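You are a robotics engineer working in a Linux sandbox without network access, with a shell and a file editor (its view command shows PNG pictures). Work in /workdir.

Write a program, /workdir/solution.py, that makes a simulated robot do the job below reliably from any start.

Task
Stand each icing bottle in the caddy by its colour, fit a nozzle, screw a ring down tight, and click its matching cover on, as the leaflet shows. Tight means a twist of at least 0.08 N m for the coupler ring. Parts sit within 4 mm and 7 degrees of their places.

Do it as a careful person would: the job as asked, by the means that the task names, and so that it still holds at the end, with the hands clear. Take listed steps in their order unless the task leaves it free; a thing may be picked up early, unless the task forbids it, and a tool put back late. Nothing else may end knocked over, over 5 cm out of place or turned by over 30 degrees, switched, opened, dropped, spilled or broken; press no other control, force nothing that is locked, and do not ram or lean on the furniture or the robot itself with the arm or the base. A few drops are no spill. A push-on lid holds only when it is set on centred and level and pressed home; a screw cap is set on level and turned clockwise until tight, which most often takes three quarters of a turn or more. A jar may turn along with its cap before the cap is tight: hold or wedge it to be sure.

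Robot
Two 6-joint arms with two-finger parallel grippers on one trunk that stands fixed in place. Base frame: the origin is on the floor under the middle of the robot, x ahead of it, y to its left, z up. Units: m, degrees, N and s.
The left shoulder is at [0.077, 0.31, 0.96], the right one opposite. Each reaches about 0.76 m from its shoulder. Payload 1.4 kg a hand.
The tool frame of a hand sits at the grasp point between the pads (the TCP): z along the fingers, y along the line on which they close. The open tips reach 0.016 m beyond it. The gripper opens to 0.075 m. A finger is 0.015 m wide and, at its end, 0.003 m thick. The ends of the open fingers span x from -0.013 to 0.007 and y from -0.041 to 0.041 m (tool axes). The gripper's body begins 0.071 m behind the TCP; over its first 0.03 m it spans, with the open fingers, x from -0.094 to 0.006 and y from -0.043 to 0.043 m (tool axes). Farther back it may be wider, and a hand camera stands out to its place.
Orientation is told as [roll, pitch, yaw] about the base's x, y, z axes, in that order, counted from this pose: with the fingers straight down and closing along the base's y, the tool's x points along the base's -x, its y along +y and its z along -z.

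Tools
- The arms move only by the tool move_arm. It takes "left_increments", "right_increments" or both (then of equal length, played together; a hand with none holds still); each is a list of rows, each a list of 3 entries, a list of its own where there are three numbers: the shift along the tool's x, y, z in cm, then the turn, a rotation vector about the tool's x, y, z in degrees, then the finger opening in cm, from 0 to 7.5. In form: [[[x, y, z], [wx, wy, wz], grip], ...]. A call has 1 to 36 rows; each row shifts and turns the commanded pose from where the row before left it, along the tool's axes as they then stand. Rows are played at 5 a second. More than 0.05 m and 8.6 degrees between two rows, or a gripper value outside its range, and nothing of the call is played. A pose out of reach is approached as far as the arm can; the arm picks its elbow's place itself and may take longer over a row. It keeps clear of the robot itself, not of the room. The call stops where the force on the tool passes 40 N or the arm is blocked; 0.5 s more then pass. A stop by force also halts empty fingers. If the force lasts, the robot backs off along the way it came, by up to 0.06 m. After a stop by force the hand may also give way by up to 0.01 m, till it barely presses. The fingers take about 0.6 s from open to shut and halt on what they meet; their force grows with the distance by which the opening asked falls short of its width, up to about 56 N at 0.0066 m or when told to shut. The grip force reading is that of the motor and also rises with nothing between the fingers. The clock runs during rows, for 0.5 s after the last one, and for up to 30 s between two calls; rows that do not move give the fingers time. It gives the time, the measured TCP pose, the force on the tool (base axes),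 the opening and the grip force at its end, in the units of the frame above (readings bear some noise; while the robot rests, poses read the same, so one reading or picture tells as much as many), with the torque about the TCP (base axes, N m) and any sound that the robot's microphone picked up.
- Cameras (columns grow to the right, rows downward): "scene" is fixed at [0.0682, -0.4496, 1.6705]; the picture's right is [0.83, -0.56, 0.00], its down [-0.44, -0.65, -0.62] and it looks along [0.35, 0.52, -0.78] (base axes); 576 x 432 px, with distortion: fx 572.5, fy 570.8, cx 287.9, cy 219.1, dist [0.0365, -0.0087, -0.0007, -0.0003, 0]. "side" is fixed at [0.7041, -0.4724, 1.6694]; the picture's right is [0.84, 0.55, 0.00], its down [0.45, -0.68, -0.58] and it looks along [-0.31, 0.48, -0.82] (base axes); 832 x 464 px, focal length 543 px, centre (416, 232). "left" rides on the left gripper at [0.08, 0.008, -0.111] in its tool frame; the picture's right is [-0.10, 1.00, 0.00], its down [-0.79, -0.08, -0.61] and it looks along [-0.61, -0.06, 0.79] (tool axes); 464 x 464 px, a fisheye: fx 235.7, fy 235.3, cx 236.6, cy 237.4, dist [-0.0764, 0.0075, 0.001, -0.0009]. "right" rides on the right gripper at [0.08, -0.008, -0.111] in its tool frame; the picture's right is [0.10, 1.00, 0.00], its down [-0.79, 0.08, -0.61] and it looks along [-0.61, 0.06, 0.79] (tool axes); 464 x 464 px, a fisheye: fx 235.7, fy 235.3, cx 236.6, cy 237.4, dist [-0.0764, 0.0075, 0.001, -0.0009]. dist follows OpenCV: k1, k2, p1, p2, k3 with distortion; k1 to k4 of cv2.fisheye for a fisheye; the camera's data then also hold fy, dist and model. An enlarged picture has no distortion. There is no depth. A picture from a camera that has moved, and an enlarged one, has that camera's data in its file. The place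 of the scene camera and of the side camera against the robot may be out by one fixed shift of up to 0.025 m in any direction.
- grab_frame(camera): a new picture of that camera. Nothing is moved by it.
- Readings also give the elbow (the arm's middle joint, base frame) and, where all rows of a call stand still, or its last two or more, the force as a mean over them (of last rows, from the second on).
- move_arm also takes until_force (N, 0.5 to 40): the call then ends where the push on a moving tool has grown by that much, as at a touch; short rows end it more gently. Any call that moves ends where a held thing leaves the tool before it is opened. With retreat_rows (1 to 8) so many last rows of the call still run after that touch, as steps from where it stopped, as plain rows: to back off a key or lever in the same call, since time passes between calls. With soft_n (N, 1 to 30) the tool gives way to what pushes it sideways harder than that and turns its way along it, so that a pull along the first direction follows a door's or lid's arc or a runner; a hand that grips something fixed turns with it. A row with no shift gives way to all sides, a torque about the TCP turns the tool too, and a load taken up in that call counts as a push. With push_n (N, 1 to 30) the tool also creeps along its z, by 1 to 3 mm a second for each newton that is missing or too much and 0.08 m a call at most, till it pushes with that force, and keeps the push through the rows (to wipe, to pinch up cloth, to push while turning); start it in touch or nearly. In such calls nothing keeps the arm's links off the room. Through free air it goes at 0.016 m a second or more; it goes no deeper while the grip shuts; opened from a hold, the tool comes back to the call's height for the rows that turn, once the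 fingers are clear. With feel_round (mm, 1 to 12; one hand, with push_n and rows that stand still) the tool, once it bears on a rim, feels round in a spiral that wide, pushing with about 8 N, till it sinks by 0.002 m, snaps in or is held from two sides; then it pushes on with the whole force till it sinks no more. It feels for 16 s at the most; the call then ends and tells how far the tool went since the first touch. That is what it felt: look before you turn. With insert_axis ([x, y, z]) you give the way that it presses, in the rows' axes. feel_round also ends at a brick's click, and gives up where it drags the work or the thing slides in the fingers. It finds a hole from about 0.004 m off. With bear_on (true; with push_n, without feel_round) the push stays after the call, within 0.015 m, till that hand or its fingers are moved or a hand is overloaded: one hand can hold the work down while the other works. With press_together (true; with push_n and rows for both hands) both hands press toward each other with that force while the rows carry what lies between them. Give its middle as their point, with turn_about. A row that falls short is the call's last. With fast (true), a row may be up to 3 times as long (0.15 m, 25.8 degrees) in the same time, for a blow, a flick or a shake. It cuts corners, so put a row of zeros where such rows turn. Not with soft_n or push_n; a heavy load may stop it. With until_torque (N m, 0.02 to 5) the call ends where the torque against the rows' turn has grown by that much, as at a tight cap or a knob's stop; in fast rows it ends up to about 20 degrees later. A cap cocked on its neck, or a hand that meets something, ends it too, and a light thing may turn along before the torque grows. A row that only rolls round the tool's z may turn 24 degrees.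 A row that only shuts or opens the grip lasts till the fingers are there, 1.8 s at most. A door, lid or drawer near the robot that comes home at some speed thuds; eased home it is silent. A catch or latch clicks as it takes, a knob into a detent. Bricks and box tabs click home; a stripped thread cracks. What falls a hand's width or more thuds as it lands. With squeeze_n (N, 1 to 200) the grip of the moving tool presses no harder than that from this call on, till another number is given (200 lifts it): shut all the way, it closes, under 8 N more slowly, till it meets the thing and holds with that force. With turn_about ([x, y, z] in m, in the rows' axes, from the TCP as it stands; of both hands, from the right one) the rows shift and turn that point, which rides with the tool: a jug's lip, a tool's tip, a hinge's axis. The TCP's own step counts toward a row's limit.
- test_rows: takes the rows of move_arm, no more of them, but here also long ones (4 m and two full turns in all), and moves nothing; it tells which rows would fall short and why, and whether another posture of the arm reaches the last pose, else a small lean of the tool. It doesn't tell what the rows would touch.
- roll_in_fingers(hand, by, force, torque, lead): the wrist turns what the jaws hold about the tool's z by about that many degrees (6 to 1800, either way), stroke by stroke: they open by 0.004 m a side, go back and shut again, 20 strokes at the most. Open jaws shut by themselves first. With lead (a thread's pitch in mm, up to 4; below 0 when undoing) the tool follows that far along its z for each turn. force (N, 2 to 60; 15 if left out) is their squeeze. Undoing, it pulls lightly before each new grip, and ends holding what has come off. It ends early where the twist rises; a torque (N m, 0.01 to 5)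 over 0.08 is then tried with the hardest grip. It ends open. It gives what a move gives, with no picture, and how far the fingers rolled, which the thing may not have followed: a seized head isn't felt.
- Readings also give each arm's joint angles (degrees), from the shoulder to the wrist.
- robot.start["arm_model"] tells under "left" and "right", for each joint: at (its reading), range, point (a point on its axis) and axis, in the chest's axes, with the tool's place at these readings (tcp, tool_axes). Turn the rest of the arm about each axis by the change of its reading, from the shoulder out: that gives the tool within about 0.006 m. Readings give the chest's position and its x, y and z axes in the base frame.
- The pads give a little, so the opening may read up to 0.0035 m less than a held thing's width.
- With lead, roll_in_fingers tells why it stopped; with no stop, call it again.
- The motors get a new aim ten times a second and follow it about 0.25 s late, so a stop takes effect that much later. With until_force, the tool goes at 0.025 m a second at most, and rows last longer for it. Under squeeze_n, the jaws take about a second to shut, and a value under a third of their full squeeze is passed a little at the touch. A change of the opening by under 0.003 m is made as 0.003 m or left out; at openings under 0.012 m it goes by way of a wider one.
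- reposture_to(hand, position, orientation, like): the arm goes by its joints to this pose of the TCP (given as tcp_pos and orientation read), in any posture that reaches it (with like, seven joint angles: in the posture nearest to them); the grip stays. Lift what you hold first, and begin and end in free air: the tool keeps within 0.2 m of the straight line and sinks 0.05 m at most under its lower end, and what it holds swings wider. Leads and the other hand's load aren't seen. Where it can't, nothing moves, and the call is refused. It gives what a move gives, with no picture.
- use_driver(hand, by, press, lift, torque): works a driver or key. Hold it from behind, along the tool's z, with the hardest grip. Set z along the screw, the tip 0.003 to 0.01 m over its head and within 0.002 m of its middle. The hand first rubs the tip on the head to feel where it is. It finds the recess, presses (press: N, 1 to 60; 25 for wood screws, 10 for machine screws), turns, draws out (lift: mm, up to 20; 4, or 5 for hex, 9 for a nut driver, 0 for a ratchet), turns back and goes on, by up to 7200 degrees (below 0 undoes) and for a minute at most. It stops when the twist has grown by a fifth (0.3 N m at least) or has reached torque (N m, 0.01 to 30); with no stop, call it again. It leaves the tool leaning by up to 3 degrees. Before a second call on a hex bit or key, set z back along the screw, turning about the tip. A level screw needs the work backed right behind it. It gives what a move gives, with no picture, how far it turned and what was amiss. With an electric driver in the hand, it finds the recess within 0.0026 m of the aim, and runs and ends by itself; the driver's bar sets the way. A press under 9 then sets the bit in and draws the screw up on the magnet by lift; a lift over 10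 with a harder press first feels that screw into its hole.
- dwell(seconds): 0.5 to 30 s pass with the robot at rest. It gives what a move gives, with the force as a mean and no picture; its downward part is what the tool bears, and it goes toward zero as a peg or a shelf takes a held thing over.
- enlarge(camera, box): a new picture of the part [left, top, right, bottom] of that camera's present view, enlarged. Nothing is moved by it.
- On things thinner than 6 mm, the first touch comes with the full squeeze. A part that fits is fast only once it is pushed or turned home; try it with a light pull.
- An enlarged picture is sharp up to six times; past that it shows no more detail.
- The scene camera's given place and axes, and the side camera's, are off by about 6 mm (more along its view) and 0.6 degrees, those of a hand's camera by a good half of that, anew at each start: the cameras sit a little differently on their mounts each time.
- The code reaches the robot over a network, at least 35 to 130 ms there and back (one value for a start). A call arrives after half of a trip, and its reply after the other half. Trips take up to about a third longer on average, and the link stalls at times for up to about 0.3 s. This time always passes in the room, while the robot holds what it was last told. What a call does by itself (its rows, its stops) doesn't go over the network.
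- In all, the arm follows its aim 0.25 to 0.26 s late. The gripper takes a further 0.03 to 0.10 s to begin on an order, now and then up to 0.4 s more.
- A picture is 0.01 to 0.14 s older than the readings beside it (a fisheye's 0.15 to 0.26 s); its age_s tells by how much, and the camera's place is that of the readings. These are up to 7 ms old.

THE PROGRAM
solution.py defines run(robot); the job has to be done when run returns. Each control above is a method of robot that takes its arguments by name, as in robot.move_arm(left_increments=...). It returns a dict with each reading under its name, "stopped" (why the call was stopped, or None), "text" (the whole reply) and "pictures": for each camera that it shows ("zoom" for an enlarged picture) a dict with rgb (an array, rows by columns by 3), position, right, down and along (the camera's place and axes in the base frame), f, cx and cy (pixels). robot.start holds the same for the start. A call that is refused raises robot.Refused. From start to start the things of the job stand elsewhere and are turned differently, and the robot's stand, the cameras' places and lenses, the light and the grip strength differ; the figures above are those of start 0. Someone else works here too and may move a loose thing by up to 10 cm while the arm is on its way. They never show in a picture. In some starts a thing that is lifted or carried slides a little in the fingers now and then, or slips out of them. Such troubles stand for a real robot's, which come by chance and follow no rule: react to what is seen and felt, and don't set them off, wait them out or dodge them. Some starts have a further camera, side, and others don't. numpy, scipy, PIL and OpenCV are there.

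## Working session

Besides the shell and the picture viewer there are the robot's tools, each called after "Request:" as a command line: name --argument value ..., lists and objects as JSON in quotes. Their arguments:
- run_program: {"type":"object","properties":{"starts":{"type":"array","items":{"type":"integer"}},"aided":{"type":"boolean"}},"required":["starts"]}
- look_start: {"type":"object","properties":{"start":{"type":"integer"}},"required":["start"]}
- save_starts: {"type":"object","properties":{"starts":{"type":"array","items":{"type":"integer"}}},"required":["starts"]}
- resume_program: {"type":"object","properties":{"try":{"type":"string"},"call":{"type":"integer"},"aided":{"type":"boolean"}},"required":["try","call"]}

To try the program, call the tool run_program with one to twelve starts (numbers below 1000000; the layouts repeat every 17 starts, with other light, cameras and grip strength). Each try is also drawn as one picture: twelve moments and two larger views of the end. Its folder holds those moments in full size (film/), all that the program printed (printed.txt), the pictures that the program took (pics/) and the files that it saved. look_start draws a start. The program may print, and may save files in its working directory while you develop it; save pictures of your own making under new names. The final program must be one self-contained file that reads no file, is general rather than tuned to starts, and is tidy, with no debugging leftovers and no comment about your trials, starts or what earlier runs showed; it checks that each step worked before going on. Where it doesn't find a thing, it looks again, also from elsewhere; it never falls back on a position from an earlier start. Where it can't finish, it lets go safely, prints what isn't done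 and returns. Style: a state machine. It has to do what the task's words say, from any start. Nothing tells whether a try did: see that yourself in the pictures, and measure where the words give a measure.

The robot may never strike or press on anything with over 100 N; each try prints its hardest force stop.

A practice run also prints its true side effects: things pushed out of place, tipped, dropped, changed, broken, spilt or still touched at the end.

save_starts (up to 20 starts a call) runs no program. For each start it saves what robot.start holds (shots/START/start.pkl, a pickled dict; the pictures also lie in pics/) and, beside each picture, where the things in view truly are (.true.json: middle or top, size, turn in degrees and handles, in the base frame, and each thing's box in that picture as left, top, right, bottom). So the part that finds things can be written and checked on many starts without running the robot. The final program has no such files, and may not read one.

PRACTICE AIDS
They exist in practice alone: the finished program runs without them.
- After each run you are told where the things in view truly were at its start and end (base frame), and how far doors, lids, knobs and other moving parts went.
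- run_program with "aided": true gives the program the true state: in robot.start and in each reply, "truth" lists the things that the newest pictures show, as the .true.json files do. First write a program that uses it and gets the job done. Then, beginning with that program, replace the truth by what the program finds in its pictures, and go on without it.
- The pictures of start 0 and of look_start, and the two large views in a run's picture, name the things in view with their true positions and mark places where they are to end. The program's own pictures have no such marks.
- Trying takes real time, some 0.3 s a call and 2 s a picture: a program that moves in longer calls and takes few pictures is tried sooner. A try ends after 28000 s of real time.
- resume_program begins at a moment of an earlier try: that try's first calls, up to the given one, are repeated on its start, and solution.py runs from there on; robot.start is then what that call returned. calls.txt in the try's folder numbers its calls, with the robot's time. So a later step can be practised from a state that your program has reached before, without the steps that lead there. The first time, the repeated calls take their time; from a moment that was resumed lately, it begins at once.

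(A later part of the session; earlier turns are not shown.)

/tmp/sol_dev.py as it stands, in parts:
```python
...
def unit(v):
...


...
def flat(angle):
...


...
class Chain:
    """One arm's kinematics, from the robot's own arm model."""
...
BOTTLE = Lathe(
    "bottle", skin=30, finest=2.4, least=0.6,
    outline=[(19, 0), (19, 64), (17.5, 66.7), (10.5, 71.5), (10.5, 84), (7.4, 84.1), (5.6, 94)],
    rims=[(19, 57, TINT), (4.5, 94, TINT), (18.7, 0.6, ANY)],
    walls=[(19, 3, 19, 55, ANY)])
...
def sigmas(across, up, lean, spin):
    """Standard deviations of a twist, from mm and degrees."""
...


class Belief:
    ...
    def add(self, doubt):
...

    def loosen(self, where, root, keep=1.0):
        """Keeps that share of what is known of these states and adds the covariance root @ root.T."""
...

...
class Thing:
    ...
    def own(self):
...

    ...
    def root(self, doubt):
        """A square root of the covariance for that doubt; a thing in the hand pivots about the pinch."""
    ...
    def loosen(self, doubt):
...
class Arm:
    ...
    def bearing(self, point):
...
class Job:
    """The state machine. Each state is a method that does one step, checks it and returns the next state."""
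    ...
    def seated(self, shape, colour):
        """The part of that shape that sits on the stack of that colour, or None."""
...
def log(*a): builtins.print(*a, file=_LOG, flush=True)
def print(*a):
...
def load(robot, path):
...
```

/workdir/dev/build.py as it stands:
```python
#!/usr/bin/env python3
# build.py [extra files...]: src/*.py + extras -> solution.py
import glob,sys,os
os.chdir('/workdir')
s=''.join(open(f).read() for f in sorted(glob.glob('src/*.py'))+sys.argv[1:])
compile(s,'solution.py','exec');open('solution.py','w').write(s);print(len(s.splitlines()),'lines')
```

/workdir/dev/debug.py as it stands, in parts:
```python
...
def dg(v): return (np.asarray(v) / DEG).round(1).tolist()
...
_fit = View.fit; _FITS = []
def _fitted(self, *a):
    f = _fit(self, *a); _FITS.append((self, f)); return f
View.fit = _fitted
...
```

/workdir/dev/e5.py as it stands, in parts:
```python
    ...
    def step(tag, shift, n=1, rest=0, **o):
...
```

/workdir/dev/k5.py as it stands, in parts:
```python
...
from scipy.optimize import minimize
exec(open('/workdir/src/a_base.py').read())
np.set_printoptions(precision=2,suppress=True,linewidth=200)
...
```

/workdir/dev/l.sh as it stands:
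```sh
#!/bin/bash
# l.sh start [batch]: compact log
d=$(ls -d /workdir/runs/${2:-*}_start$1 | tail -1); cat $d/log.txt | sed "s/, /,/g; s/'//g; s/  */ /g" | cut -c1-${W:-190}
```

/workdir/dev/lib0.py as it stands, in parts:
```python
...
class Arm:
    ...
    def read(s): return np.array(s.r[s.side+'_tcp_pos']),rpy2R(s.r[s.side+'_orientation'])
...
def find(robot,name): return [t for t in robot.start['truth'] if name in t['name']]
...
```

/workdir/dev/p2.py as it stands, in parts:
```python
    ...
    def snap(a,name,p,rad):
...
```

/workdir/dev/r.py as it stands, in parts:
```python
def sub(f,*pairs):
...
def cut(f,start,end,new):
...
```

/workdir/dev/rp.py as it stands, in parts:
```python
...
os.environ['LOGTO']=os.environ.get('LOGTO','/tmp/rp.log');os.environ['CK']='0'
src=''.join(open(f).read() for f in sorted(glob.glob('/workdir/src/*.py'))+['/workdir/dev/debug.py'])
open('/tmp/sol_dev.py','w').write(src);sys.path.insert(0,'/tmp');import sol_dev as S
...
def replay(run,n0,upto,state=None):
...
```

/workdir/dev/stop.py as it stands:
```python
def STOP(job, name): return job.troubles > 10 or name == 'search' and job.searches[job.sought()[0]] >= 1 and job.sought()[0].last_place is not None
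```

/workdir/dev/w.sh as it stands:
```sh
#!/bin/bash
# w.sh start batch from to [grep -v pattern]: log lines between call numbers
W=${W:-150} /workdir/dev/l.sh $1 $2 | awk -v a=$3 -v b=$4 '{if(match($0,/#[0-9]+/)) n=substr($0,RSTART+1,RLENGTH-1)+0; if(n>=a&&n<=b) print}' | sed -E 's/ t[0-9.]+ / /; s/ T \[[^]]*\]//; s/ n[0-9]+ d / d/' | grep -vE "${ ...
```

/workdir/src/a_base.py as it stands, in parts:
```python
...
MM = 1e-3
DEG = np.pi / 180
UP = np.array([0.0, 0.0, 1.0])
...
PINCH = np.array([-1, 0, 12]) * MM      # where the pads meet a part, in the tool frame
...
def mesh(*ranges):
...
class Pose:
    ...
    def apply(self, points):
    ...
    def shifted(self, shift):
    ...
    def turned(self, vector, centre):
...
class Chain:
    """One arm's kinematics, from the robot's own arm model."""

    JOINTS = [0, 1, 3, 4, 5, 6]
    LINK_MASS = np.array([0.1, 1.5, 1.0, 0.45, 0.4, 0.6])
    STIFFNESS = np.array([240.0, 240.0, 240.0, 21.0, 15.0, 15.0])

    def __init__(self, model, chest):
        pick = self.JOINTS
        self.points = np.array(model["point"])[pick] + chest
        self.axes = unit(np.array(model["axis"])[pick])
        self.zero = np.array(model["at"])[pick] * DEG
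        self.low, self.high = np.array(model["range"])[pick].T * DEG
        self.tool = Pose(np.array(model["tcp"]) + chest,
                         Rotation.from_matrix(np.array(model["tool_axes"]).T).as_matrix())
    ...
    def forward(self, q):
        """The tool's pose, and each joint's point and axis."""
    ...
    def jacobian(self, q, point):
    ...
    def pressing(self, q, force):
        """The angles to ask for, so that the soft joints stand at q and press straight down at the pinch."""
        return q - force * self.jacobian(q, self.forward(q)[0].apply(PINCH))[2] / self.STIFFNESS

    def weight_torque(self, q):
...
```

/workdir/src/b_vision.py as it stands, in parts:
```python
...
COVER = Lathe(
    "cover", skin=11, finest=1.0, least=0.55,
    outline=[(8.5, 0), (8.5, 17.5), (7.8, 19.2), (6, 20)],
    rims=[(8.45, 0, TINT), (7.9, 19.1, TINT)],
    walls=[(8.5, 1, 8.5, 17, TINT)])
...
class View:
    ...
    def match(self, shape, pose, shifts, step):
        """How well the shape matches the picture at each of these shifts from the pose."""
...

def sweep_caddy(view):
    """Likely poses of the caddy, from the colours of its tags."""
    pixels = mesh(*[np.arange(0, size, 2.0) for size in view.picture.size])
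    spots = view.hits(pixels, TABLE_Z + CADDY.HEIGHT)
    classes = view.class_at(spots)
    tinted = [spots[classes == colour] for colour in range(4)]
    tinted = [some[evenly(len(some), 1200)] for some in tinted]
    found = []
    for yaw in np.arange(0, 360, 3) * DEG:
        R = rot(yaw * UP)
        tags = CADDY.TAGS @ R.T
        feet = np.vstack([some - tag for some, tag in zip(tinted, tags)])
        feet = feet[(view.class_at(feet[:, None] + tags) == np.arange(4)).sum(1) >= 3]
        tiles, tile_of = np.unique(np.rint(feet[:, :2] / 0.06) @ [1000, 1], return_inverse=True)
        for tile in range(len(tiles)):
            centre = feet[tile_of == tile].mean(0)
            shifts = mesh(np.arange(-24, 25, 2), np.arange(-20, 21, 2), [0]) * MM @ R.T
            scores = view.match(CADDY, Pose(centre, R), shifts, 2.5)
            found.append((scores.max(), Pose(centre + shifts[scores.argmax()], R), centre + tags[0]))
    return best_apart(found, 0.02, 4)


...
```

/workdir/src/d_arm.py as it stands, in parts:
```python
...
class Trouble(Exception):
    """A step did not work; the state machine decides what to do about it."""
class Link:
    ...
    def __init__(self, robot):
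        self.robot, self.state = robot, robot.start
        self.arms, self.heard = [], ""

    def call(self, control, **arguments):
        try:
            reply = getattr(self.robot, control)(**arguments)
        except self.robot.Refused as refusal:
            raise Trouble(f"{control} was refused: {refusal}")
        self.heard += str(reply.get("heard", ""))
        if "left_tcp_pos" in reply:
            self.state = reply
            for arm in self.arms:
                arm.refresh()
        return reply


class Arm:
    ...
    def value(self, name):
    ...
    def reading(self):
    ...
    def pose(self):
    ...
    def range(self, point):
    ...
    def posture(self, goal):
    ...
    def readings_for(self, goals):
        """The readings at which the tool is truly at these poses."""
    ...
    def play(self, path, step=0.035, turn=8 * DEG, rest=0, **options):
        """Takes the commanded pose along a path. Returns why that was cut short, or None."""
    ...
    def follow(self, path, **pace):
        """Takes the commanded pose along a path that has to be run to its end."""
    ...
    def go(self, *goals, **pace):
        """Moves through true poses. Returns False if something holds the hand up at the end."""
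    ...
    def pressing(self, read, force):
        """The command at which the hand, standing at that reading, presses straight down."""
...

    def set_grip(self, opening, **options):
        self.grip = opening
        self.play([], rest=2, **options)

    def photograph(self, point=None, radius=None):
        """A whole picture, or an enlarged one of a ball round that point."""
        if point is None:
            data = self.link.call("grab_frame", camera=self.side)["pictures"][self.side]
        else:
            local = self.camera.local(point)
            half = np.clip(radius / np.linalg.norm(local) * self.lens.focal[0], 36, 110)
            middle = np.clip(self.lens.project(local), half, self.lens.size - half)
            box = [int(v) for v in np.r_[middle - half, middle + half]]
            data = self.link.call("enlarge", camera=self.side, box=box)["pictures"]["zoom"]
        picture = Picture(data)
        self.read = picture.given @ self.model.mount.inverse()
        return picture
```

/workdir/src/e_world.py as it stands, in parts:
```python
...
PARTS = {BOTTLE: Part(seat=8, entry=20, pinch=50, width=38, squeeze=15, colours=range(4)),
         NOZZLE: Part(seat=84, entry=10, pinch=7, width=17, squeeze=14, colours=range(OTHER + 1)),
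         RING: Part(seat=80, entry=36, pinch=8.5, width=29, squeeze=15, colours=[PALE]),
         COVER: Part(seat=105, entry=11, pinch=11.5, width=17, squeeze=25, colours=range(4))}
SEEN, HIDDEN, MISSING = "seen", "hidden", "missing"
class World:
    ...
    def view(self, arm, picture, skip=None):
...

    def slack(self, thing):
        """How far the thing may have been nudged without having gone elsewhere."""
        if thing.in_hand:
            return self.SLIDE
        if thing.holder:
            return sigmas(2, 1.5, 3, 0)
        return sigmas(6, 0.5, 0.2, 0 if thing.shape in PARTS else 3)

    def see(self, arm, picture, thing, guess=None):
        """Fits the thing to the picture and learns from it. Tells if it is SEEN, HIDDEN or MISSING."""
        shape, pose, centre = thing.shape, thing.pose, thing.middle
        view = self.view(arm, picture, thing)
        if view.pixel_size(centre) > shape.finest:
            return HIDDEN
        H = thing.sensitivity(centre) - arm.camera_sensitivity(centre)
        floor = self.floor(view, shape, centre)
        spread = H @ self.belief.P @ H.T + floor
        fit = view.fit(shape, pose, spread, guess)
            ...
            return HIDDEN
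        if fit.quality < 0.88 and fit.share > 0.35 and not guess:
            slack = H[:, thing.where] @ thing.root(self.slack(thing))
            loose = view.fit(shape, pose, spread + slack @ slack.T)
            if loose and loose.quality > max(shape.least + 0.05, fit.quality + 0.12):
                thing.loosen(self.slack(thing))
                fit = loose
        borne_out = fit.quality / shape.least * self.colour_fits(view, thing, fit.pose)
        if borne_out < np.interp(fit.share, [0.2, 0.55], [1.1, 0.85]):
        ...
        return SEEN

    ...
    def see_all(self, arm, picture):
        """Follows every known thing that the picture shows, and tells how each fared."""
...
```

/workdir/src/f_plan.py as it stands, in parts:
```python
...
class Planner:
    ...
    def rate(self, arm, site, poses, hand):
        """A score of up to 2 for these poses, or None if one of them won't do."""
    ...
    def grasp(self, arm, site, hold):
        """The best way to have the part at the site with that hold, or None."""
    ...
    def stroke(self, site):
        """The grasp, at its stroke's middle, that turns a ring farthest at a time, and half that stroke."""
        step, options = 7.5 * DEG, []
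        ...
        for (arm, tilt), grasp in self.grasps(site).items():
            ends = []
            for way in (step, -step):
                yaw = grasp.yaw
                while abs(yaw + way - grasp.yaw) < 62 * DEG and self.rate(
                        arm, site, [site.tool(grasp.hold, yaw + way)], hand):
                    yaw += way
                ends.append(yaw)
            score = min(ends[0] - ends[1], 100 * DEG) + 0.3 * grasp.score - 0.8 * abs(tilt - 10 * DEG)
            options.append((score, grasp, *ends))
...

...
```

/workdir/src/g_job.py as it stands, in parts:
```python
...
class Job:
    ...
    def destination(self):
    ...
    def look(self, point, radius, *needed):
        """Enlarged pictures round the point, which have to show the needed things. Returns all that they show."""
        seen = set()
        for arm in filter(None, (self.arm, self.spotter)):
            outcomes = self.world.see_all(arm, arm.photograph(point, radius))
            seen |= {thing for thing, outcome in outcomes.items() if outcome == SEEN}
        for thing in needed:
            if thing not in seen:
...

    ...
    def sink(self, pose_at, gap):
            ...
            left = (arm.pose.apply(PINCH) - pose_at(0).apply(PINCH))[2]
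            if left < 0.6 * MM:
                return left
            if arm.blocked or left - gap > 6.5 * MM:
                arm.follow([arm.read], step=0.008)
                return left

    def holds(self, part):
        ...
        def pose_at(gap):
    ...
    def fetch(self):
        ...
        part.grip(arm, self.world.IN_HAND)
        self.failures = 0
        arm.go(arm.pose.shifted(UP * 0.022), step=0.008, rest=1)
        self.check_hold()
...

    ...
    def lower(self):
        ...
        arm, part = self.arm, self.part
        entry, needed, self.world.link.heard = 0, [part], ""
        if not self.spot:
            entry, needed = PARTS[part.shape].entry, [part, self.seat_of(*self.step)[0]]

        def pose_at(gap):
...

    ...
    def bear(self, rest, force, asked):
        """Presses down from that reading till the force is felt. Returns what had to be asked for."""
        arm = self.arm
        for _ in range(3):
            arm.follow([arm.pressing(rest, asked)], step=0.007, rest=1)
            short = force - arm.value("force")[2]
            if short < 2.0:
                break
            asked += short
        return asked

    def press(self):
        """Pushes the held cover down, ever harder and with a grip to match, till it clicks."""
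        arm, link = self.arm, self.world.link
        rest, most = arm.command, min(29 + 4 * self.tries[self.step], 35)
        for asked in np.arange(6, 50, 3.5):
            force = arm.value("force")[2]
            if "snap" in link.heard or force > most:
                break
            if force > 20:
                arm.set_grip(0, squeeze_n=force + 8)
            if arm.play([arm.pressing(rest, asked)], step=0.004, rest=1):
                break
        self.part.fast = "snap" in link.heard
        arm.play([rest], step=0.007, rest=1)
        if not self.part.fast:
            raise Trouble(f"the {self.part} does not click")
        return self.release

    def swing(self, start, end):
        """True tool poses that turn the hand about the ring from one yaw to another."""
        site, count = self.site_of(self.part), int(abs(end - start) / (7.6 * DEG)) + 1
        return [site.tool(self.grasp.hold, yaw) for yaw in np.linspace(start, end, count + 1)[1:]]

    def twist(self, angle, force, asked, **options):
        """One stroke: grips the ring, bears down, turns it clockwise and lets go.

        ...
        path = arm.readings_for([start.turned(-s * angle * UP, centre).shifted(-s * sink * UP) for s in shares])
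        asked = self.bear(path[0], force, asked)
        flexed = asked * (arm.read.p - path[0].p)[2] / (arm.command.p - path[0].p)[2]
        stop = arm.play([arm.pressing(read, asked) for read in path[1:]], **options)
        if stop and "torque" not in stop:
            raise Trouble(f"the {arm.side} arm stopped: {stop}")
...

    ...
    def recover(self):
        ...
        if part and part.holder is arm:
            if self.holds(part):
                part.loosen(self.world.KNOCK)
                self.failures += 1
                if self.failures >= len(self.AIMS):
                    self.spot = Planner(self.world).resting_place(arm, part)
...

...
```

```bash
cd /workdir; python3 - <<'EOF'
import pickle,numpy as np
np.set_printoptions(precision=1,suppress=True,linewidth=200)
for run,a,b in (('022_start116',764,794),('022_start113',986,996)):
    for r in pickle.load(open(f'runs/{run}/rec.pkl','rb')):
        if a<=r[0]<=b: print(r[0],r[1][0],r[2]*57.3,r[5]*1e3,r[7])
EOF
grep -n -B1 -A3 '== screw' runs/022_start116/log.txt | cut -c1-140 | sed -n 11,16p; dev/w.sh 116 022 728 767 'see' | cut -c1-130; python3 - <<'EOF'
import pickle,numpy as np
s=pickle.load(open('/workdir/shots/1/start.pkl','rb'));print(s['arm_model']['left']['range'])
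EOF
```

```text
764 l [ 36.6  68.9  28.5  73.8 109.4  51. ] [496.6   4.5 839.6] [ 9.3 -6.3 -1.3]
767 l [ 36.5  66.7  31.4  70.8 109.4  51.2] [502.    1.1 846.6] [-9.6  7.2 -1.6]
768 l [ 36.7  66.1  32.6  70.2 109.6  51.1] [500.5   0.5 846.6] [-2.4  2.8 -0.3]
769 l [ 36.6  66.6  32.2  70.9 109.5  51.2] [499.1   2.4 843.7] [ 5.7 -5.6  1.6]
770 l [ 36.6  66.6  32.2  70.9 109.5  51.3] [499.2   2.8 843.2] [ 0.9 -0.4  0.9]
771 l [ 36.6  66.8  32.7  70.5 109.4  51.3] [498.8   2.9 839.1] [-5.6  4.5 13.6]
772 l [ 31.4  66.6  34.7  69.8  71.9 -53.6] [499.7  10.5 830.9] [-7.   3.   5.8]
773 l [ 31.5  65.5  34.6  68.6  71.7 -53.8] [505.7   5.1 842.2] [-3.9  2.2 -0.7]
774 l [ 31.4  65.6  34.4  69.   71.7 -53.8] [505.2   6.1 841.9] [-1.9  2.  -0.5]
775 l [ 36.7  67.5  30.8  72.4 109.6  51.3] [496.2   3.9 841.3] [ 5.5 -4.4  1.6]
776 l [ 36.6  66.8  31.6  70.8 109.5  51.2] [500.9   1.3 844.2] [-4.1  2.6 -1.2]
777 l [ 36.7  66.5  32.6  70.3 109.5  51.3] [499.8   1.6 842.6] [-7.7  6.1 -1.4]
778 l [ 36.7  66.3  33.   70.1 109.5  51.3] [499.5   1.8 842.3] [-0.8  0.9  0.1]
779 l [ 36.6  66.5  33.3  70.  109.4  51.3] [498.3   2.2 838.8] [-2.   1.4 13.7]
780 l [ 31.4  66.   35.5  69.   72.  -54. ] [501.3  10.2 833.3] [ 4.5 -2.4 10.2]
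781 l [ 31.3  64.5  36.8  67.4  71.3 -54.1] [505.1   6.7 840.7] [-9.1  4.3  0.2]
782 l [ 31.4  64.7  36.   68.3  71.4 -54.1] [503.8   6.6 842.4] [-1.5  0.6 -0.9]
783 l [ 36.7  66.2  32.8  70.7 109.3  50.7] [498.    2.3 844.7] [ 3.  -1.9  1.8]
786 l [ 36.1  71.5  24.   76.9 108.7  51. ] [496.5   8.  836.2] [ 7.4 -7.2 -1.6]
787 l [ 35.9  70.6  23.2  76.  108.3  50.9] [503.3   3.3 847.4] [ 3.3 -3.1  0.4]
788 l [ 35.9  71.5  23.   76.6 108.2  50.9] [500.5   4.9 840.8] [ 5.4 -4.7 -1.2]
789 l [ 35.8  72.4  21.5  76.8 107.7  50.9] [501.9   3.  838.7] [ 6.8 -6.  -2.2]
790 l [ 35.9  73.4  20.9  76.4 107.   51. ] [502.    0.3 832.2] [ 1.  -2.8 13.8]
791 l [34.8 57.3 46.5 48.3 97.5 15.5] [533.2 -17.  870.5] [-6.6  3.6  2.6]
792 l [34.7 57.4 47.6 51.3 97.3 15.3] [519.4  -6.8 859.9] [-14.7   9.5  -2.8]
793 l [34.7 57.8 46.6 49.4 97.2 15.3] [528.5 -13.4 863.4] [-3.5  2.  -2.5]
794 l [-36.1  -2.5 108.8  71.1  86.4 -37.1] [241.3 452.  969.3] [3.8 1.9 1.5]
986 l [ 30.7  65.   36.3  67.   72.9 -51.5] [511.   14.  838.6] [-10.3   5.5   0.3]
987 l [ 30.6  65.   36.2  67.   72.9 -51.5] [511.1  14.3 838.9] [-1.4  0.8 -1.2]
988 l [ 35.8  65.3  34.9  68.5 109.5  53.7] [505.8   5.8 843.4] [ 1.6 -0.6  1.2]
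989 l [ 35.6  66.2  33.3  69.6 109.5  53.8] [506.2   7.1 842.2] [-3.9  3.4 -0.4]
990 l [ 35.6  66.   33.7  69.4 109.5  54. ] [506.4   7.7 842. ] [-3.6  1.7  0.2]
991 l [ 35.7  66.3  34.8  69.1 109.5  54.2] [503.1   8.6 834.6] [-1.6  0.9 25.9]
992 l [ 31.2  58.8  48.7  55.   78.2 -30.9] [510.6  13.3 838.5] [ 5.9 -2.2  9. ]
993 l [ 31.2  58.5  48.9  54.8  78.2 -30.9] [511.1  12.9 840.4] [ 4.6 -1.6  1.6]
994 l [ 31.2  58.5  48.9  54.8  78.1 -30.9] [511.1  13.  840.3] [ 1.   0.4 -0.2]
995 l [ 34.8  74.7  17.6  79.3 106.8  51.5] [504.1   9.8 835.1] [ 2.2 -1.5 -2.9]
1301-   seel#595 leaflet q0.98 sh0.78 n43 d [0.4, -0.5, -3.3] 0.4 own [591.0, 57.4, 741.4] lean 0.1  
--
1638-== choose real1322 ('ring', 'green') ring  
1639:== screw real1322 ('ring', 'green') ring  
1640-#741 t969.4 r n24  [252.2, -461.4, 958.7] F [3.1, -3.2, 1.8] T [0.01, -0.03, -0.03] o 44.5 0.0   lag [2.1, -1.6, -1.8]
1641-#742 t973.4 l n17  [501.8, -1.6, 913.5] F [0.2, 0.1, 2.4] T [-0.06, 0.0, -0.06] o 44.5 0.0   lag [1.1, -0.2, 1.2]
#728 r n1 [510.7,-5.8,857.9] F [0.4,0.2,1.8] o 28.5 12.7 lag [0.5,0.3,1.9]
#729 r n1 [510.5,-6.3,853.0] F [-6.3,-4.1,0.4] o 28.5 12.8 lag [0.4,-0.1,0.3]
#730 r n1 [510.2,-6.3,849.7] F [0.5,-0.2,1.6] o 28.5 12.7 lag [0.1,-0.1,0.2]
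#733 r n1 [510.1,-6.7,845.9] F [-3.2,-2.3,1.6] o 28.5 12.7 lag [0.0,-0.6,-0.5]
#734 r n1 [510.4,-7.0,843.1] F [4.3,2.6,1.3] o 28.5 12.7 lag [0.3,-0.9,-0.4]
#735 r n1 [510.4,-6.5,840.6] F [1.9,1.2,1.1] o 28.5 12.3 lag [0.3,-0.4,0.1]
#736 r n1 [510.4,-6.8,837.0] F [-7.4,-5.0,0.1] o 28.5 12.8 lag [0.3,-0.6,-0.5]
== release real1316 (ring,green) ring 
#737 r n2 [510.5,-6.8,837.5] F [-0.5,-0.2,0.4] o 44.5 0.1 lag [0.4,-0.7,-0.0]
#738 r n4 [504.2,-10.2,856.0] F [4.6,2.8,-1.8] o 44.5 0.1 lag [2.1,1.2,-2.9]
== inspect real1319 (ring,green) ring 
== choose real1322 (ring,green) ring 
== screw real1322 (ring,green) ring 
#741 r n24 [252.2,-461.4,958.7] F [3.1,-3.2,1.8] o 44.5 0.0 lag [2.1,-1.6,-1.8]
#742 l n17 [501.8,-1.6,913.5] F [0.2,0.1,2.4] o 44.5 0.0 lag [1.1,-0.2,1.2]
#744 r n5 [248.6,-366.4,939.5] F [-2.4,0.9,-1.9] o 20.6 0.0 lag [-1.4,0.3,-0.5]
#745 l n4 [500.7,-0.6,860.1] F [-0.7,1.9,1.6] o 44.5 0.0 lag [0.0,0.5,1.5]
#748 l n1 [501.7,-1.4,853.3] F [-7.5,3.9,0.3] o 44.5 0.0 lag [-1.3,1.4,-0.5]
#749 l n2 [504.7,-4.3,847.7] F [-10.6,6.6,-0.5] o 44.5 0.1 lag [-0.5,0.1,-0.1]
#750 l n2 [507.8,-7.0,841.8] F [-10.6,6.6,-0.8] o 44.5 0.1 lag [0.5,-1.0,-0.1]
#753 l n1 [509.0,-7.0,840.8] F [0.4,0.3,2.4] o 44.5 0.0 lag [0.8,-0.3,1.1]
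#754 l n1 [509.1,-7.2,837.5] F [-2.6,1.2,0.8] o 44.5 0.1 lag [0.3,0.1,0.3]
#755 l n7 [505.8,-5.1,830.4] F [6.7,-5.1,-1.2] o 44.5 0.1 lag [-2.7,2.1,-5.9]
#756 l n1 [510.6,-9.3,840.0] F [9.5,-6.0,-0.5] o 44.5 0.1 lag [1.7,-2.0,2.6]
#757 l n1 [510.2,-8.3,836.7] F [-5.3,2.8,-1.3] o 44.5 0.1 lag [1.3,-1.0,-0.6]
#758 l n1 [509.8,-6.9,839.4] F [8.2,-6.0,-0.2] o 44.5 0.0 lag [0.8,0.3,2.1]
#759 l n2 {squeeze_n: 28} [508.6,-7.2,838.0] F [-1.3,1.3,-0.3] o 28.1 26.3 lag [-0.7,-0.0,-0.3]
#760 l n4 [505.7,-4.9,829.9] F [4.7,-2.9,12.4] o 28.1 25.4 lag [6.4,0.0,9.5]
#761 l n15 [499.3,-1.7,816.3] F [1.9,-2.6,0.0] o 27.8 24.5 lag [-2.6,-2.3,-2.6]
#762 l n3 [509.4,-9.4,836.4] F [7.2,-5.5,0.3] o 27.8 25.2 lag [0.6,-2.2,-0.8]
#763 l n2 [508.5,-9.3,834.4] F [2.8,-1.8,-0.7] o 39.8 0.0 lag [-0.3,-2.1,-2.7]
#764 l n15 [504.3,-4.0,831.5] F [9.3,-6.3,-1.3] o 39.8 0.0 lag [-4.4,3.1,-4.6]
#767 l n1 [510.0,-7.5,839.2] F [-9.6,7.2,-1.6] o 39.8 0.0 lag [2.7,-1.2,2.4]
[[-148.0, 173.0], [-88.0, 118.0], [0.0, 0.0], [2.0, 175.0], [-88.0, 88.0], [2.0, 178.0], [-118.0, 118.0]]
```

```bash
cd /workdir/dev; cat > pd.py <<'EOF'
from rp import *
np.set_printoptions(precision=1,suppress=True,linewidth=200)
st=pickle.load(open('/workdir/shots/1/start.pkl','rb'))
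ch={s:S.Chain(st['arm_model'][s],np.array(st['chest position'])) for s in('left','right')}
rows=[]
for d in sorted(sum((glob.glob(f'/workdir/runs/{b}_start*') for b in sys.argv[1:]),[])):
    try: rec={r[0]:r for r in pickle.load(open(d+'/rec.pkl','rb'))}
    except Exception: continue
    L=open(d+'/log.txt').read().split('\n')
    for i,l in enumerate(L):
        if l.startswith('== press'):
            ns=[]
            for m in L[i+1:]:
                if m.startswith('=='): break
                if m.startswith('#') and 'squeeze' not in m: ns.append(int(m[1:].split()[0]))
            r0=rec[ns[0]-1];c=ch[r0[1]];out=S.unit((r0[5]-c.base)*[1,1,0]);pin=lambda r,k=5:r[k]+r[k+1]@S.PINCH
            dr=[(pin(rec[n])-pin(r0))@out*1e3 for n in ns[:-1]]; dz=[(pin(rec[n])-pin(r0))[2]*1e3 for n in ns[:-1]]
            rows.append((np.linalg.norm((pin(r0)-c.base)[:2]),d[-3:],np.degrees(np.arccos(-r0[6][2,2])),r0[2][2]*57.3,(pin(r0)-pin(r0,3))@out*1e3,np.array(dr)[:7:2],np.array(dz)[:7:2]))
for r in sorted(rows,key=lambda r:r[0])[::2]: print('%.2f %s t%.0f q3 %.0f lag0 %.1f'%r[:5],r[5],r[6])
EOF
python3 pd.py 021 022; python3 - <<'EOF'
import pickle,glob,re,numpy as np
for d in sorted(glob.glob('/workdir/runs/02[12]_start*')):
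    try: rec={r[0]:r for r in pickle.load(open(d+'/rec.pkl','rb'))}
    except Exception: continue
    L=open(d+'/log.txt').read().split('\n');out=[]
    for i,l in enumerate(L):
        if l.startswith('== screw'):
            q=[];t=[]
            for m in L[i+1:]:
                if m.startswith('=='): break
                if m.startswith('#') and 'squeeze_n' in m: r=rec[int(m[1:].split()[0])]; q.append(r[2][2]*57.3);t.append(np.degrees(np.arccos(-r[6][2,2])))
            if q: out.append('t%.0f q3 %.0f n%d'%(np.mean(t),min(q),len(q)))
    print(d[-3:],out)
EOF
```

```text
0.41 114 t23 q3 104 lag0 1.8 [-0.4 -0.2 -2.4] [-1.4 -3.2 -6.7]
0.46 105 t42 q3 114 lag0 2.6 [2.4] [-1.8]
0.47 113 t35 q3 103 lag0 0.9 [-2.2  0.6  1.1] [-2.  -4.3 -7.4]
0.48 109 t47 q3 115 lag0 0.9 [-1.4 -1.6 -3.  -6.7] [ -3.2  -7.2 -10.5 -18.2]
0.48 111 t45 q3 112 lag0 1.1 [1.3 2.2 0.7] [-1.6 -4.2 -9.1]
0.48 107 t18 q3 70 lag0 0.3 [-0.2 -0.5 -2.4] [-1.8 -4.  -7.6]
0.49 114 t19 q3 66 lag0 0.1 [ 0.3 -0.2 -2.3] [-2.1 -4.1 -8.6]
0.50 109 t12 q3 47 lag0 -0.2 [ 0.1 -0.2] [-2.1 -4.6]
0.50 106 t16 q3 55 lag0 1.0 [-0.3 -0.5 -1.2 -4.3] [ -2.4  -4.6  -9.5 -14.2]
0.52 110 t22 q3 63 lag0 2.2 [-0.6 -0.6] [-1.9 -4.4]
0.52 107 t23 q3 63 lag0 1.3 [ 0.4 -0.8] [-2.4 -5.5]
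0.53 106 t26 q3 66 lag0 2.0 [-1.7 -1.6] [-2.2 -4.6]
0.53 106 t43 q3 95 lag0 1.6 [1.  2.7] [-1.3 -4.4]
0.54 111 t28 q3 64 lag0 1.8 [-0.4] [-2.5]
0.55 113 t28 q3 56 lag0 2.0 [-2.3 -2.6 -4.6] [-2.1 -5.1 -9.5]
0.57 116 t33 q3 62 lag0 1.3 [ 1.5  0.8 -1.3] [ -1.7  -4.9 -10.7]
0.59 104 t36 q3 59 lag0 0.7 [-0.3 -0.5  0.4 -3.4] [ -3.   -5.8 -11.4 -19.8]
0.60 113 t35 q3 52 lag0 0.8 [-0.7 -1.1] [-3.2 -7.3]
0.60 116 t39 q3 60 lag0 0.0 [2.3] [-2.6]
0.61 109 t35 q3 45 lag0 0.6 [0.5 1.5 1.9] [ -2.6  -5.9 -10.8]
0.62 108 t44 q3 64 lag0 1.7 [2.3 5.9 4.8 2.3] [ -2.3  -5.6 -10.9 -19.2]
0.62 108 t41 q3 55 lag0 0.3 [3.  4.3] [-2.7 -6.9]
0.65 108 t45 q3 48 lag0 1.4 [-0.2  0.3] [-3.  -7.1]
104 ['t8 q3 56 n10', 't16 q3 30 n10', 't31 q3 37 n11']
105 ['t7 q3 83 n10', 't7 q3 67 n10', 't15 q3 51 n10', 't17 q3 40 n10']
106 ['t15 q3 58 n10', 't16 q3 32 n11', 't15 q3 34 n10', 't16 q3 55 n10']
107 ['t9 q3 60 n10', 't9 q3 57 n10', 't9 q3 47 n10', 't17 q3 42 n10']
108 ['t41 q3 34 n15', 't40 q3 43 n13', 't40 q3 32 n11', 't41 q3 36 n13']
109 ['t12 q3 83 n11', 't12 q3 69 n11', 't12 q3 46 n11', 't16 q3 45 n13']
110 ['t7 q3 71 n10', 't6 q3 56 n11', 't14 q3 40 n10', 't6 q3 66 n11']
111 ['t10 q3 52 n10', 't10 q3 49 n10', 't18 q3 43 n10', 't26 q3 38 n11']
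112 []
113 ['t7 q3 54 n11', 't15 q3 56 n10', 't15 q3 40 n11', 't23 q3 33 n9', 't22 q3 30 n3']
114 ['t8 q3 101 n10', 't8 q3 88 n10', 't8 q3 67 n10', 't10 q3 51 n10']
116 ['t7 q3 59 n11', 't15 q3 47 n11', 't21 q3 22 n4', 't25 q3 34 n8', 't17 q3 44 n10']
```

```bash
cd /workdir; grep -H 'PRINT' runs/0{17,18,19,20,21}*/log.txt | grep -v 'All four' | sed 's#runs/##; s#/log.txt##' | sort | uniq -c | sort -k2 | awk '{$1=$1};1' | cut -c1-130 | grep -E 'between|not where|moved|set down'
```

```text
1 018_start6:PRINT carry: things have moved where the nozzle is to go
1 020_start0:PRINT inspect: the nozzle is not seen where it was set down
1 020_start6:PRINT fetch: things have moved round the pink cover
1 021_start104:PRINT inspect: the nozzle is not seen where it was set down
1 021_start105:PRINT fetch: the nozzle is not where it was
1 021_start107:PRINT fetch: the nozzle is not where it was
```

```bash
cd /workdir; cp -r src /tmp/src_ctx5_start; cat dev/r.py; python3 - <<'EOF'
import sys;sys.path.insert(0,'dev');from r import *
sub('src/a_base.py','''    STIFFNESS = np.array([240.0, 240.0, 240.0, 21.0, 15.0, 15.0])
''','''    MOTOR_GIVE = 1 / np.array([240, 240, 240, 21, 15, 15])          # radians for each N m; the readings show it
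    LINK_GIVE = 1 / np.array([820, 820, 1150, 190, 190, 190])       # the same past the motors, where they do not
''')
sub('src/a_base.py','''        return q - force * self.jacobian(q, self.forward(q)[0].apply(PINCH))[2] / self.STIFFNESS
''','''        return q - force * self.levers(q)[2] * (self.MOTOR_GIVE + self.LINK_GIVE)

    def flex(self, q, force):
        """How far the pinch lies from its reading while it presses down."""
        levers = self.levers(q)
        return levers @ (force * levers[2] * self.LINK_GIVE)

    def levers(self, q):
        return self.jacobian(q, self.forward(q)[0].apply(PINCH))[:3]
''')
sub('src/d_arm.py','''        self.arms, self.heard = [], ""
''','''        self.arms, self.heard, self.settled = [], "", True
''')
sub('src/d_arm.py','''        self.heard += str(reply.get("heard", ""))
''','''        self.heard += str(reply.get("heard", ""))
        self.settled = control != "move_arm"
''')
sub('src/d_arm.py','''        """A whole picture, or an enlarged one of a ball round that point."""
''','''        """A whole picture, or an enlarged one of a ball round that point. Pictures lag, so the arms rest first."""
        if not self.link.settled:
            self.link.call("dwell", seconds=0.5)
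''')
sub('src/d_arm.py','''    def set_grip(self''','''    def creep(self, rest):
        """How far the pressing hand has truly gone sideways from where it stood at that reading."""
        flex = self.chain.flex(self.q, max(self.value("force")[2], 0))
        return (self.read.apply(PINCH) + flex - rest.apply(PINCH)) * [1, 1, 0]

    def set_grip(self''')
sub('src/e_world.py','''    KNOCK = ''','''    FAR_SLIDE = np.array([8 * MM, 0.2 * MM, 12 * MM, 2 * DEG, 10 * DEG, 0])
    KNOCK = ''')
sub('src/e_world.py','''    def slack(self, thing):
        """How far the thing may have been nudged without having gone elsewhere."""
        if thing.in_hand:
            return self.SLIDE
        if thing.holder:
            return sigmas(2, 1.5, 3, 0)
        return sigmas(6, 0.5, 0.2, 0 if thing.shape in PARTS else 3)
''','''    def upsets(self, view, thing):
        """Ways in which the thing may have been moved without going elsewhere: a doubt, and a pose to try."""
        if thing.in_hand:
            return [(self.SLIDE, None), (self.FAR_SLIDE, sweep_slide(view, thing.shape, thing.pose, thing.holder.pose))]
        if thing.holder:
            return [(sigmas(2, 1.5, 3, 0), None)]
        return [(sigmas(6, 0.5, 0.2, 0 if thing.shape in PARTS else 3), None)]
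''')
sub('src/e_world.py','''            slack = H[:, thing.where] @ thing.root(self.slack(thing))
            loose = view.fit(shape, pose, spread + slack @ slack.T)
            if loose and loose.quality > max(shape.least + 0.05, fit.quality + 0.12):
                thing.loosen(self.slack(thing))
                fit = loose
''','''            for doubt, start in self.upsets(view, thing):
                slack = H[:, thing.where] @ thing.root(doubt)
                loose = view.fit(shape, pose, spread + slack @ slack.T, start)
                if loose and loose.quality > max(shape.least + 0.05, fit.quality + 0.12):
                    thing.loosen(doubt)
                    fit = loose
''')
sub('src/b_vision.py','''def sweep_caddy(view):''','''def sweep_slide(view, shape, pose, tool):
    """The likeliest pose of a held part that has slid down between the pads, and perhaps swung."""
    closing, pinch = tool.R[:, 1], tool.apply(PINCH)
    shifts = mesh(np.arange(-4, 4.1) * MM, np.arange(0, 0.3 * shape.height, MM)) @ [np.cross(closing, UP), -UP]
    found = []
    for swing in np.arange(-12, 13, 6) * DEG:
        swung = pose.turned(swing * closing, pinch)
        scores = view.match(shape, swung, shifts, 2.5)
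        found.append((scores.max(), swung.shifted(shifts[scores.argmax()])))
    return max(found, key=lambda find: find[0])[1]


def sweep_caddy(view):''')
sub('src/f_plan.py','''            ends = []
            for way in (step, -step):
                yaw = grasp.yaw
                while abs(yaw + way - grasp.yaw) < 62 * DEG and self.rate(
                        arm, site, [site.tool(grasp.hold, yaw + way)], hand):
                    yaw += way
                ends.append(yaw)
''','''            ends, least_bend = [], min(39 * DEG, arm.posture(site.tool(grasp.hold, grasp.yaw))[2] - 7 * DEG)
            for way in (step, -step):
                yaw = grasp.yaw
                while abs(yaw + way - grasp.yaw) < 62 * DEG:
                    tool = site.tool(grasp.hold, yaw + way)
                    if not self.rate(arm, site, [tool], hand) or arm.posture(tool)[2] < least_bend:
                        break
                    yaw += way
                ends.append(yaw)
''')
sub('src/f_plan.py','''"""The grasp, at its stroke's middle, that turns a ring farthest at a time, and half that stroke."""''','''"""The grasp that turns a ring farthest at a time with the elbow well bent, and its first and last yaw."""''')
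sub('src/g_job.py','''        seen = set()
        for arm in filter(None, (self.arm, self.spotter)):
            outcomes = self.world.see_all(arm, arm.photograph(point, radius))
            seen |= {thing for thing, outcome in outcomes.items() if outcome == SEEN}
''','''        views = [self.world.see_all(arm, arm.photograph(point, radius)) for arm in (self.arm, self.spotter) if arm]
        seen = {thing for view in views for thing in view if view[thing] == SEEN and views[0].get(thing) != MISSING}
''')
sub('src/g_job.py','''            if left < 0.6 * MM:
                return left
            if arm.blocked or left - gap > 6.5 * MM:
                arm.follow([arm.read], step=0.008)
                return left
''','''            if left < 1.4 * MM:
                return left
            if arm.blocked or left - gap > 6.5 * MM:
                arm.follow(arm.readings_for([pose_at(left)]), step=0.008)
                return left
''')
sub('src/g_job.py','''        self.failures = 0
        arm.go(''','''        self.failures, self.world.link.heard = 0, ""
        arm.go(''')
sub('src/g_job.py','''        entry, needed, self.world.link.heard = 0, [part], ""
''','''        entry, needed = 0, [part]
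''')
sub('src/g_job.py','''        """Presses down from that reading till the force is felt. Returns what had to be asked for."""
        arm = self.arm
        for _ in range(3):
            arm.follow([arm.pressing(rest, asked)], step=0.007, rest=1)
            short = force - arm.value("force")[2]
            if short < 2.0:
                break
            asked += short
        return asked
''','''        """Presses down from that reading till the force is felt, without creeping sideways.

        Returns the force that had to be asked for, and the shift that keeps the hand in its place.
        """
        arm, shift = self.arm, np.zeros(3)
        for _ in range(3):
            arm.follow([arm.pressing(rest.shifted(shift), asked)], step=0.007, rest=1)
            short, creep = force - arm.value("force")[2], arm.creep(rest)
            if short < 2.0 and np.linalg.norm(creep) < 3 * MM:
                break
            asked, shift = asked + max(short, 0), shift - 0.7 * creep
        return asked, shift
''')
cut('src/g_job.py','    def press(self):','    def swing(self','''    def press(self):
        """Pushes the held cover straight down, ever harder and with a grip to match, till it clicks."""
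        arm, cover, link = self.arm, self.part, self.world.link
        lined_up = self.destination().tool(cover.own, self.grasp.yaw)
        aim = rest = arm.readings_for([lined_up])[0]
        for asked in np.arange(4, 46, 3.0):
            force = arm.value("force")[2]
            if self.clicked() or force > 32.5:
                break
            if force > 20:
                arm.set_grip(0, squeeze_n=force + 8)
            if arm.play([arm.pressing(aim, asked)], step=0.004, rest=1):
                break
            aim = aim.shifted(-0.7 * arm.creep(rest))
        arm.play([arm.pressing(aim, asked / 2), rest], step=0.006, rest=1)
        if not self.clicked():
            raise Trouble(f"the {cover} does not click")
        return self.release

    def clicked(self):
        """Whether the held cover has been heard to go home, which makes it fast."""
        self.part.fast = self.part.shape is COVER and not self.spot and "snap" in self.world.link.heard
        return self.part.fast

''')
sub('src/g_job.py','''        arm, cover, link = self.arm, self.part, self.world.link
''','''        arm, cover = self.arm, self.part
''')
sub('src/g_job.py','''        asked = self.bear(path[0], force, asked)
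        flexed = asked * (arm.read.p - path[0].p)[2] / (arm.command.p - path[0].p)[2]
        stop = arm.play([arm.pressing(read, asked) for read in path[1:]], **options)
''','''        asked, shift = self.bear(path[0], force, asked)
        flexed = asked * (arm.read.p - path[0].p)[2] / (arm.command.p - path[0].p)[2]
        stop = arm.play([arm.pressing(read.shifted(shift), asked) for read in path[1:]], **options)
''')
sub('src/g_job.py','''            if self.holds(part):
                part.loosen''','''            if self.holds(part):
                if self.clicked():
                    return self.release
                part.loosen''')
EOF
grep -n STIFF -r src dev/*.py
```

```text
def sub(f,*pairs):
    p='/workdir/src/'+f if not f.startswith(('dev','/')) else f;s=open(p).read()
    for a,b in zip(pairs[::2],pairs[1::2]):
        assert s.count(a)==1,(s.count(a),a[:70]);s=s.replace(a,b)
    open(p,'w').write(s)
def cut(f,start,end,new):
    p='/workdir/src/'+f if not f.startswith(('dev','/')) else f;s=open(p).read();assert s.count(start)==1,(s.count(start),start)
    a=s.index(start);b=s.index(end,a+1) if end else len(s);open(p,'w').write(s[:a]+new+s[b:])
src/a_base.py:133:    STIFFNESS = np.array([240.0, 240.0, 240.0, 21.0, 15.0, 15.0])
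src/a_base.py:179:        return q - force * self.jacobian(q, self.forward(q)[0].apply(PINCH))[2] / self.STIFFNESSTraceback (most recent call last):
  File "<stdin>", line 2, in <module>
  File "/workdir/dev/r.py", line 2, in sub
    p='/workdir/src/'+f if not f.startswith(('dev','/')) else f;s=open(p).read()
                                                                  ~~~~^^^
FileNotFoundError: [Errno 2] No such file or directory: '/workdir/src/src/a_base.py'
```

```bash
cd /workdir; sed -i "s/startswith(('dev','\/'))/startswith(('dev','\/','src'))/g" dev/r.py; python3 - <<'EOF'
import sys;sys.path.insert(0,'dev');from r import *
sub('src/a_base.py','''    STIFFNESS = np.array([240.0, 240.0, 240.0, 21.0, 15.0, 15.0])
''','''    MOTOR_GIVE = 1 / np.array([240, 240, 240, 21, 15, 15])          # radians for each N m; the readings show it
    LINK_GIVE = 1 / np.array([820, 820, 1150, 190, 190, 190])       # the same past the motors, where they do not
''','''        return q - force * self.jacobian(q, self.forward(q)[0].apply(PINCH))[2] / self.STIFFNESS
''','''        return q - force * self.levers(q)[2] * (self.MOTOR_GIVE + self.LINK_GIVE)

    def flex(self, q, force):
        """How far the pinch lies from its reading while it presses down."""
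        levers = self.levers(q)
        return levers @ (force * levers[2] * self.LINK_GIVE)

    def levers(self, q):
        return self.jacobian(q, self.forward(q)[0].apply(PINCH))[:3]
''')
sub('src/d_arm.py','''        self.arms, self.heard = [], ""
''','''        self.arms, self.heard, self.settled = [], "", True
''','''        self.heard += str(reply.get("heard", ""))
''','''        self.heard += str(reply.get("heard", ""))
        self.settled = control != "move_arm"
''','''        """A whole picture, or an enlarged one of a ball round that point."""
''','''        """A whole picture, or an enlarged one of a ball round that point. Pictures lag, so the arms rest first."""
        if not self.link.settled:
            self.link.call("dwell", seconds=0.5)
''','''    def set_grip(self''','''    def creep(self, rest):
        """How far the pressing hand has truly gone sideways from where it stood at that reading."""
        flex = self.chain.flex(self.q, max(self.value("force")[2], 0))
        return (self.read.apply(PINCH) + flex - rest.apply(PINCH)) * [1, 1, 0]

    def set_grip(self''')
sub('src/e_world.py','''    KNOCK = ''','''    FAR_SLIDE = np.array([8 * MM, 0.2 * MM, 12 * MM, 2 * DEG, 10 * DEG, 0])
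    KNOCK = ''')
cut('src/e_world.py','    def slack(self, thing):','    def see(self','''    def upsets(self, view, thing):
        """Ways in which the thing may have been moved without going elsewhere: a doubt, and a pose to try."""
        if thing.in_hand:
            return [(self.SLIDE, None), (self.FAR_SLIDE, sweep_slide(view, thing.shape, thing.pose, thing.holder.pose))]
        if thing.holder:
            return [(sigmas(2, 1.5, 3, 0), None)]
        return [(sigmas(6, 0.5, 0.2, 0 if thing.shape in PARTS else 3), None)]

''')
cut('src/e_world.py','            slack = H[:, thing.where]','        borne_out = ','''            for doubt, start in self.upsets(view, thing):
                slack = H[:, thing.where] @ thing.root(doubt)
                loose = view.fit(shape, pose, spread + slack @ slack.T, start)
                if loose and loose.quality > max(shape.least + 0.05, fit.quality + 0.12):
                    thing.loosen(doubt)
                    fit = loose
''')
sub('src/b_vision.py','''def sweep_caddy(view):''','''def sweep_slide(view, shape, pose, tool):
    """The likeliest pose of a held part that has slid down between the pads, and perhaps swung."""
    closing, pinch = tool.R[:, 1], tool.apply(PINCH)
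    shifts = mesh(np.arange(-4, 4.1) * MM, np.arange(0, 0.3 * shape.height, MM)) @ [np.cross(closing, UP), -UP]
    found = []
    for swing in np.arange(-12, 13, 6) * DEG:
        swung = pose.turned(swing * closing, pinch)
        scores = view.match(shape, swung, shifts, 2.5)
        found.append((scores.max(), swung.shifted(shifts[scores.argmax()])))
    return max(found, key=lambda find: find[0])[1]


def sweep_caddy(view):''')
cut('src/f_plan.py','            ends = []\n','                ends.append(yaw)','''            ends, least_bend = [], min(39 * DEG, arm.posture(site.tool(grasp.hold, grasp.yaw))[2] - 7 * DEG)
            for way in (step, -step):
                yaw = grasp.yaw
                while abs(yaw + way - grasp.yaw) < 62 * DEG:
                    tool = site.tool(grasp.hold, yaw + way)
                    if not self.rate(arm, site, [tool], hand) or arm.posture(tool)[2] < least_bend:
                        break
                    yaw += way
''')
sub('src/f_plan.py','''"""The grasp, at its stroke's middle, that turns a ring farthest at a time, and half that stroke."""''','''"""The grasp that turns a ring farthest at a time with the elbow well bent, and its first and last yaw."""''')
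cut('src/g_job.py','        seen = set()\n','        for thing in needed','''        views = [self.world.see_all(arm, arm.photograph(point, radius)) for arm in (self.arm, self.spotter) if arm]
        seen = {thing for view in views for thing in view if view[thing] == SEEN and views[0].get(thing) != MISSING}
''')
sub('src/g_job.py','''            if left < 0.6 * MM:''','''            if left < 1.4 * MM:''','''                arm.follow([arm.read], step=0.008)
''','''                arm.follow(arm.readings_for([pose_at(left)]), step=0.008)
''','''        self.failures = 0
        arm.go(''','''        self.failures, self.world.link.heard = 0, ""
        arm.go(''','''        entry, needed, self.world.link.heard = 0, [part], ""
''','''        entry, needed = 0, [part]
''','''        asked = self.bear(path[0], force, asked)''','''        asked, shift = self.bear(path[0], force, asked)''','arm.pressing(read, asked) for read in path[1:]','arm.pressing(read.shifted(shift), asked) for read in path[1:]','''            if self.holds(part):
                part.loosen''','''            if self.holds(part):
                if self.clicked():
                    return self.release
                part.loosen''')
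cut('src/g_job.py','''        """Presses down from that reading till the force is felt.''','    def swing(self','''        """Presses down from that reading till the force is felt, without creeping sideways.

        Returns the force that had to be asked for, and the shift that keeps the hand in its place.
        """
        arm, shift = self.arm, np.zeros(3)
        for _ in range(3):
            arm.follow([arm.pressing(rest.shifted(shift), asked)], step=0.007, rest=1)
            short, creep = force - arm.value("force")[2], arm.creep(rest)
            if short < 2.0 and np.linalg.norm(creep) < 3 * MM:
                break
            asked, shift = asked + max(short, 0), shift - 0.7 * creep
        return asked, shift

    def press(self):
        """Pushes the held cover straight down, ever harder and with a grip to match, till it clicks."""
        arm, cover = self.arm, self.part
        aim = rest = arm.readings_for([self.destination().tool(cover.own, self.grasp.yaw)])[0]
        for asked in np.arange(4, 46, 3.0):
            force = arm.value("force")[2]
            if self.clicked() or force > 32.5:
                break
            if force > 20:
                arm.set_grip(0, squeeze_n=force + 8)
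            if arm.play([arm.pressing(aim, asked)], step=0.004, rest=1):
                break
            aim = aim.shifted(-0.7 * arm.creep(rest))
        arm.play([rest], step=0.006, rest=1)
        if not self.clicked():
            raise Trouble(f"the {cover} does not click")
        return self.release

    def clicked(self):
        """Whether the held part is a cover that has been heard to go home, which makes it fast."""
        self.part.fast = self.part.shape is COVER and not self.spot and "snap" in self.world.link.heard
        return self.part.fast

''')
EOF
python3 - <<'EOF'
import sys;sys.path.insert(0,'/workdir/dev');from r import *
sub('/workdir/dev/debug.py','def _fitted(self, *a):\n    f = _fit(self, *a)','def _fitted(self, *a, **k):\n    f = _fit(self, *a, **k)')
EOF
cd dev; cat > t1.py <<'EOF'
from rp import *
for n,job,arm,pic in replay('022_start112',255,263,'recover'):
    print(n,{str(t):o for t,o in job.world.see_all(arm,pic).items() if t.in_hand},(job.part.own.p*1e3).round(1))
EOF
python3 t1.py; grep 'bottle\*' /tmp/rp.log | tail -4
```

```text
258 {'green bottle': 'seen'} [28.7  0.6 73.1]
261 {'green bottle': 'seen'} [28.7  0.8 73.5]
262 {'green bottle': 'seen'} [29.5  0.9 72.2]
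   seel#258 green bottle* q0.47/0.52/0.85 sh0.81 n101 d [2.5, -1.0, -0.8] 1.3 own [28.7, 0.7, 73.2] lean 1.5  
   seel#261 green bottle* q0.68/0.67/0.67 sh0.75 n123 d [0.6, 0.1, -0.4] 0.6 own [28.6, 0.9, 73.5] lean 2.3  
   seer#262 green bottle* q0.80/0.79/0.79 sh0.63 n100 d [9.6, 10.3, -5.2] 0.4 own [29.5, 0.9, 72.2] lean 2.4  
```

```bash
cd /workdir; cat > dev/x2.py <<'EOF'
def _lean(job, tag):
    sp = job.spotter; bottle = job.seated(BOTTLE, job.step[1])
    if not sp: return
    pic = sp.photograph(bottle.pose.apply(UP * .06), .07); v = job.world.view(sp, pic, bottle); best = None
    out = flat(job.arm.bearing(bottle.pose.p))
    for a in (-4, 0, 4, 8):
        f = v.fit(BOTTLE, bottle.pose, np.diag(sigmas(4, 1, 5, 0) ** 2), bottle.pose.turned(np.cross(UP, out) * a * DEG, bottle.pose.p))
        if f and (not best or f.quality > best.quality): best = f
    if best: log('LEAN', tag, pic.n, 'F', job.arm.value('force')[2], 'range', round(job.arm.range(bottle.pose.p), 2), 'out', dg(best.pose.axis @ out), 'lat', dg(best.pose.axis @ np.cross(UP, out)), 'q', round(best.quality, 2))
_clicked = Job.clicked
def clicked(self):
    r = _clicked(self)
    if (r or self.arm.value('force')[2] > 30) and self.arm.value('force')[2] > 8: _lean(self, 'press')
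    return r
Job.clicked = clicked
_bear = Job.bear; _done = set()
def bear(self, rest, force, asked):
    r = _bear(self, rest, force, asked)
    if force > 15 and self.part not in _done: _done.add(self.part); _lean(self, 'screw')
    return r
Job.bear = bear
EOF
python3 dev/build.py dev/debug.py dev/stop.py dev/x2.py
```

```text
2125 lines
```

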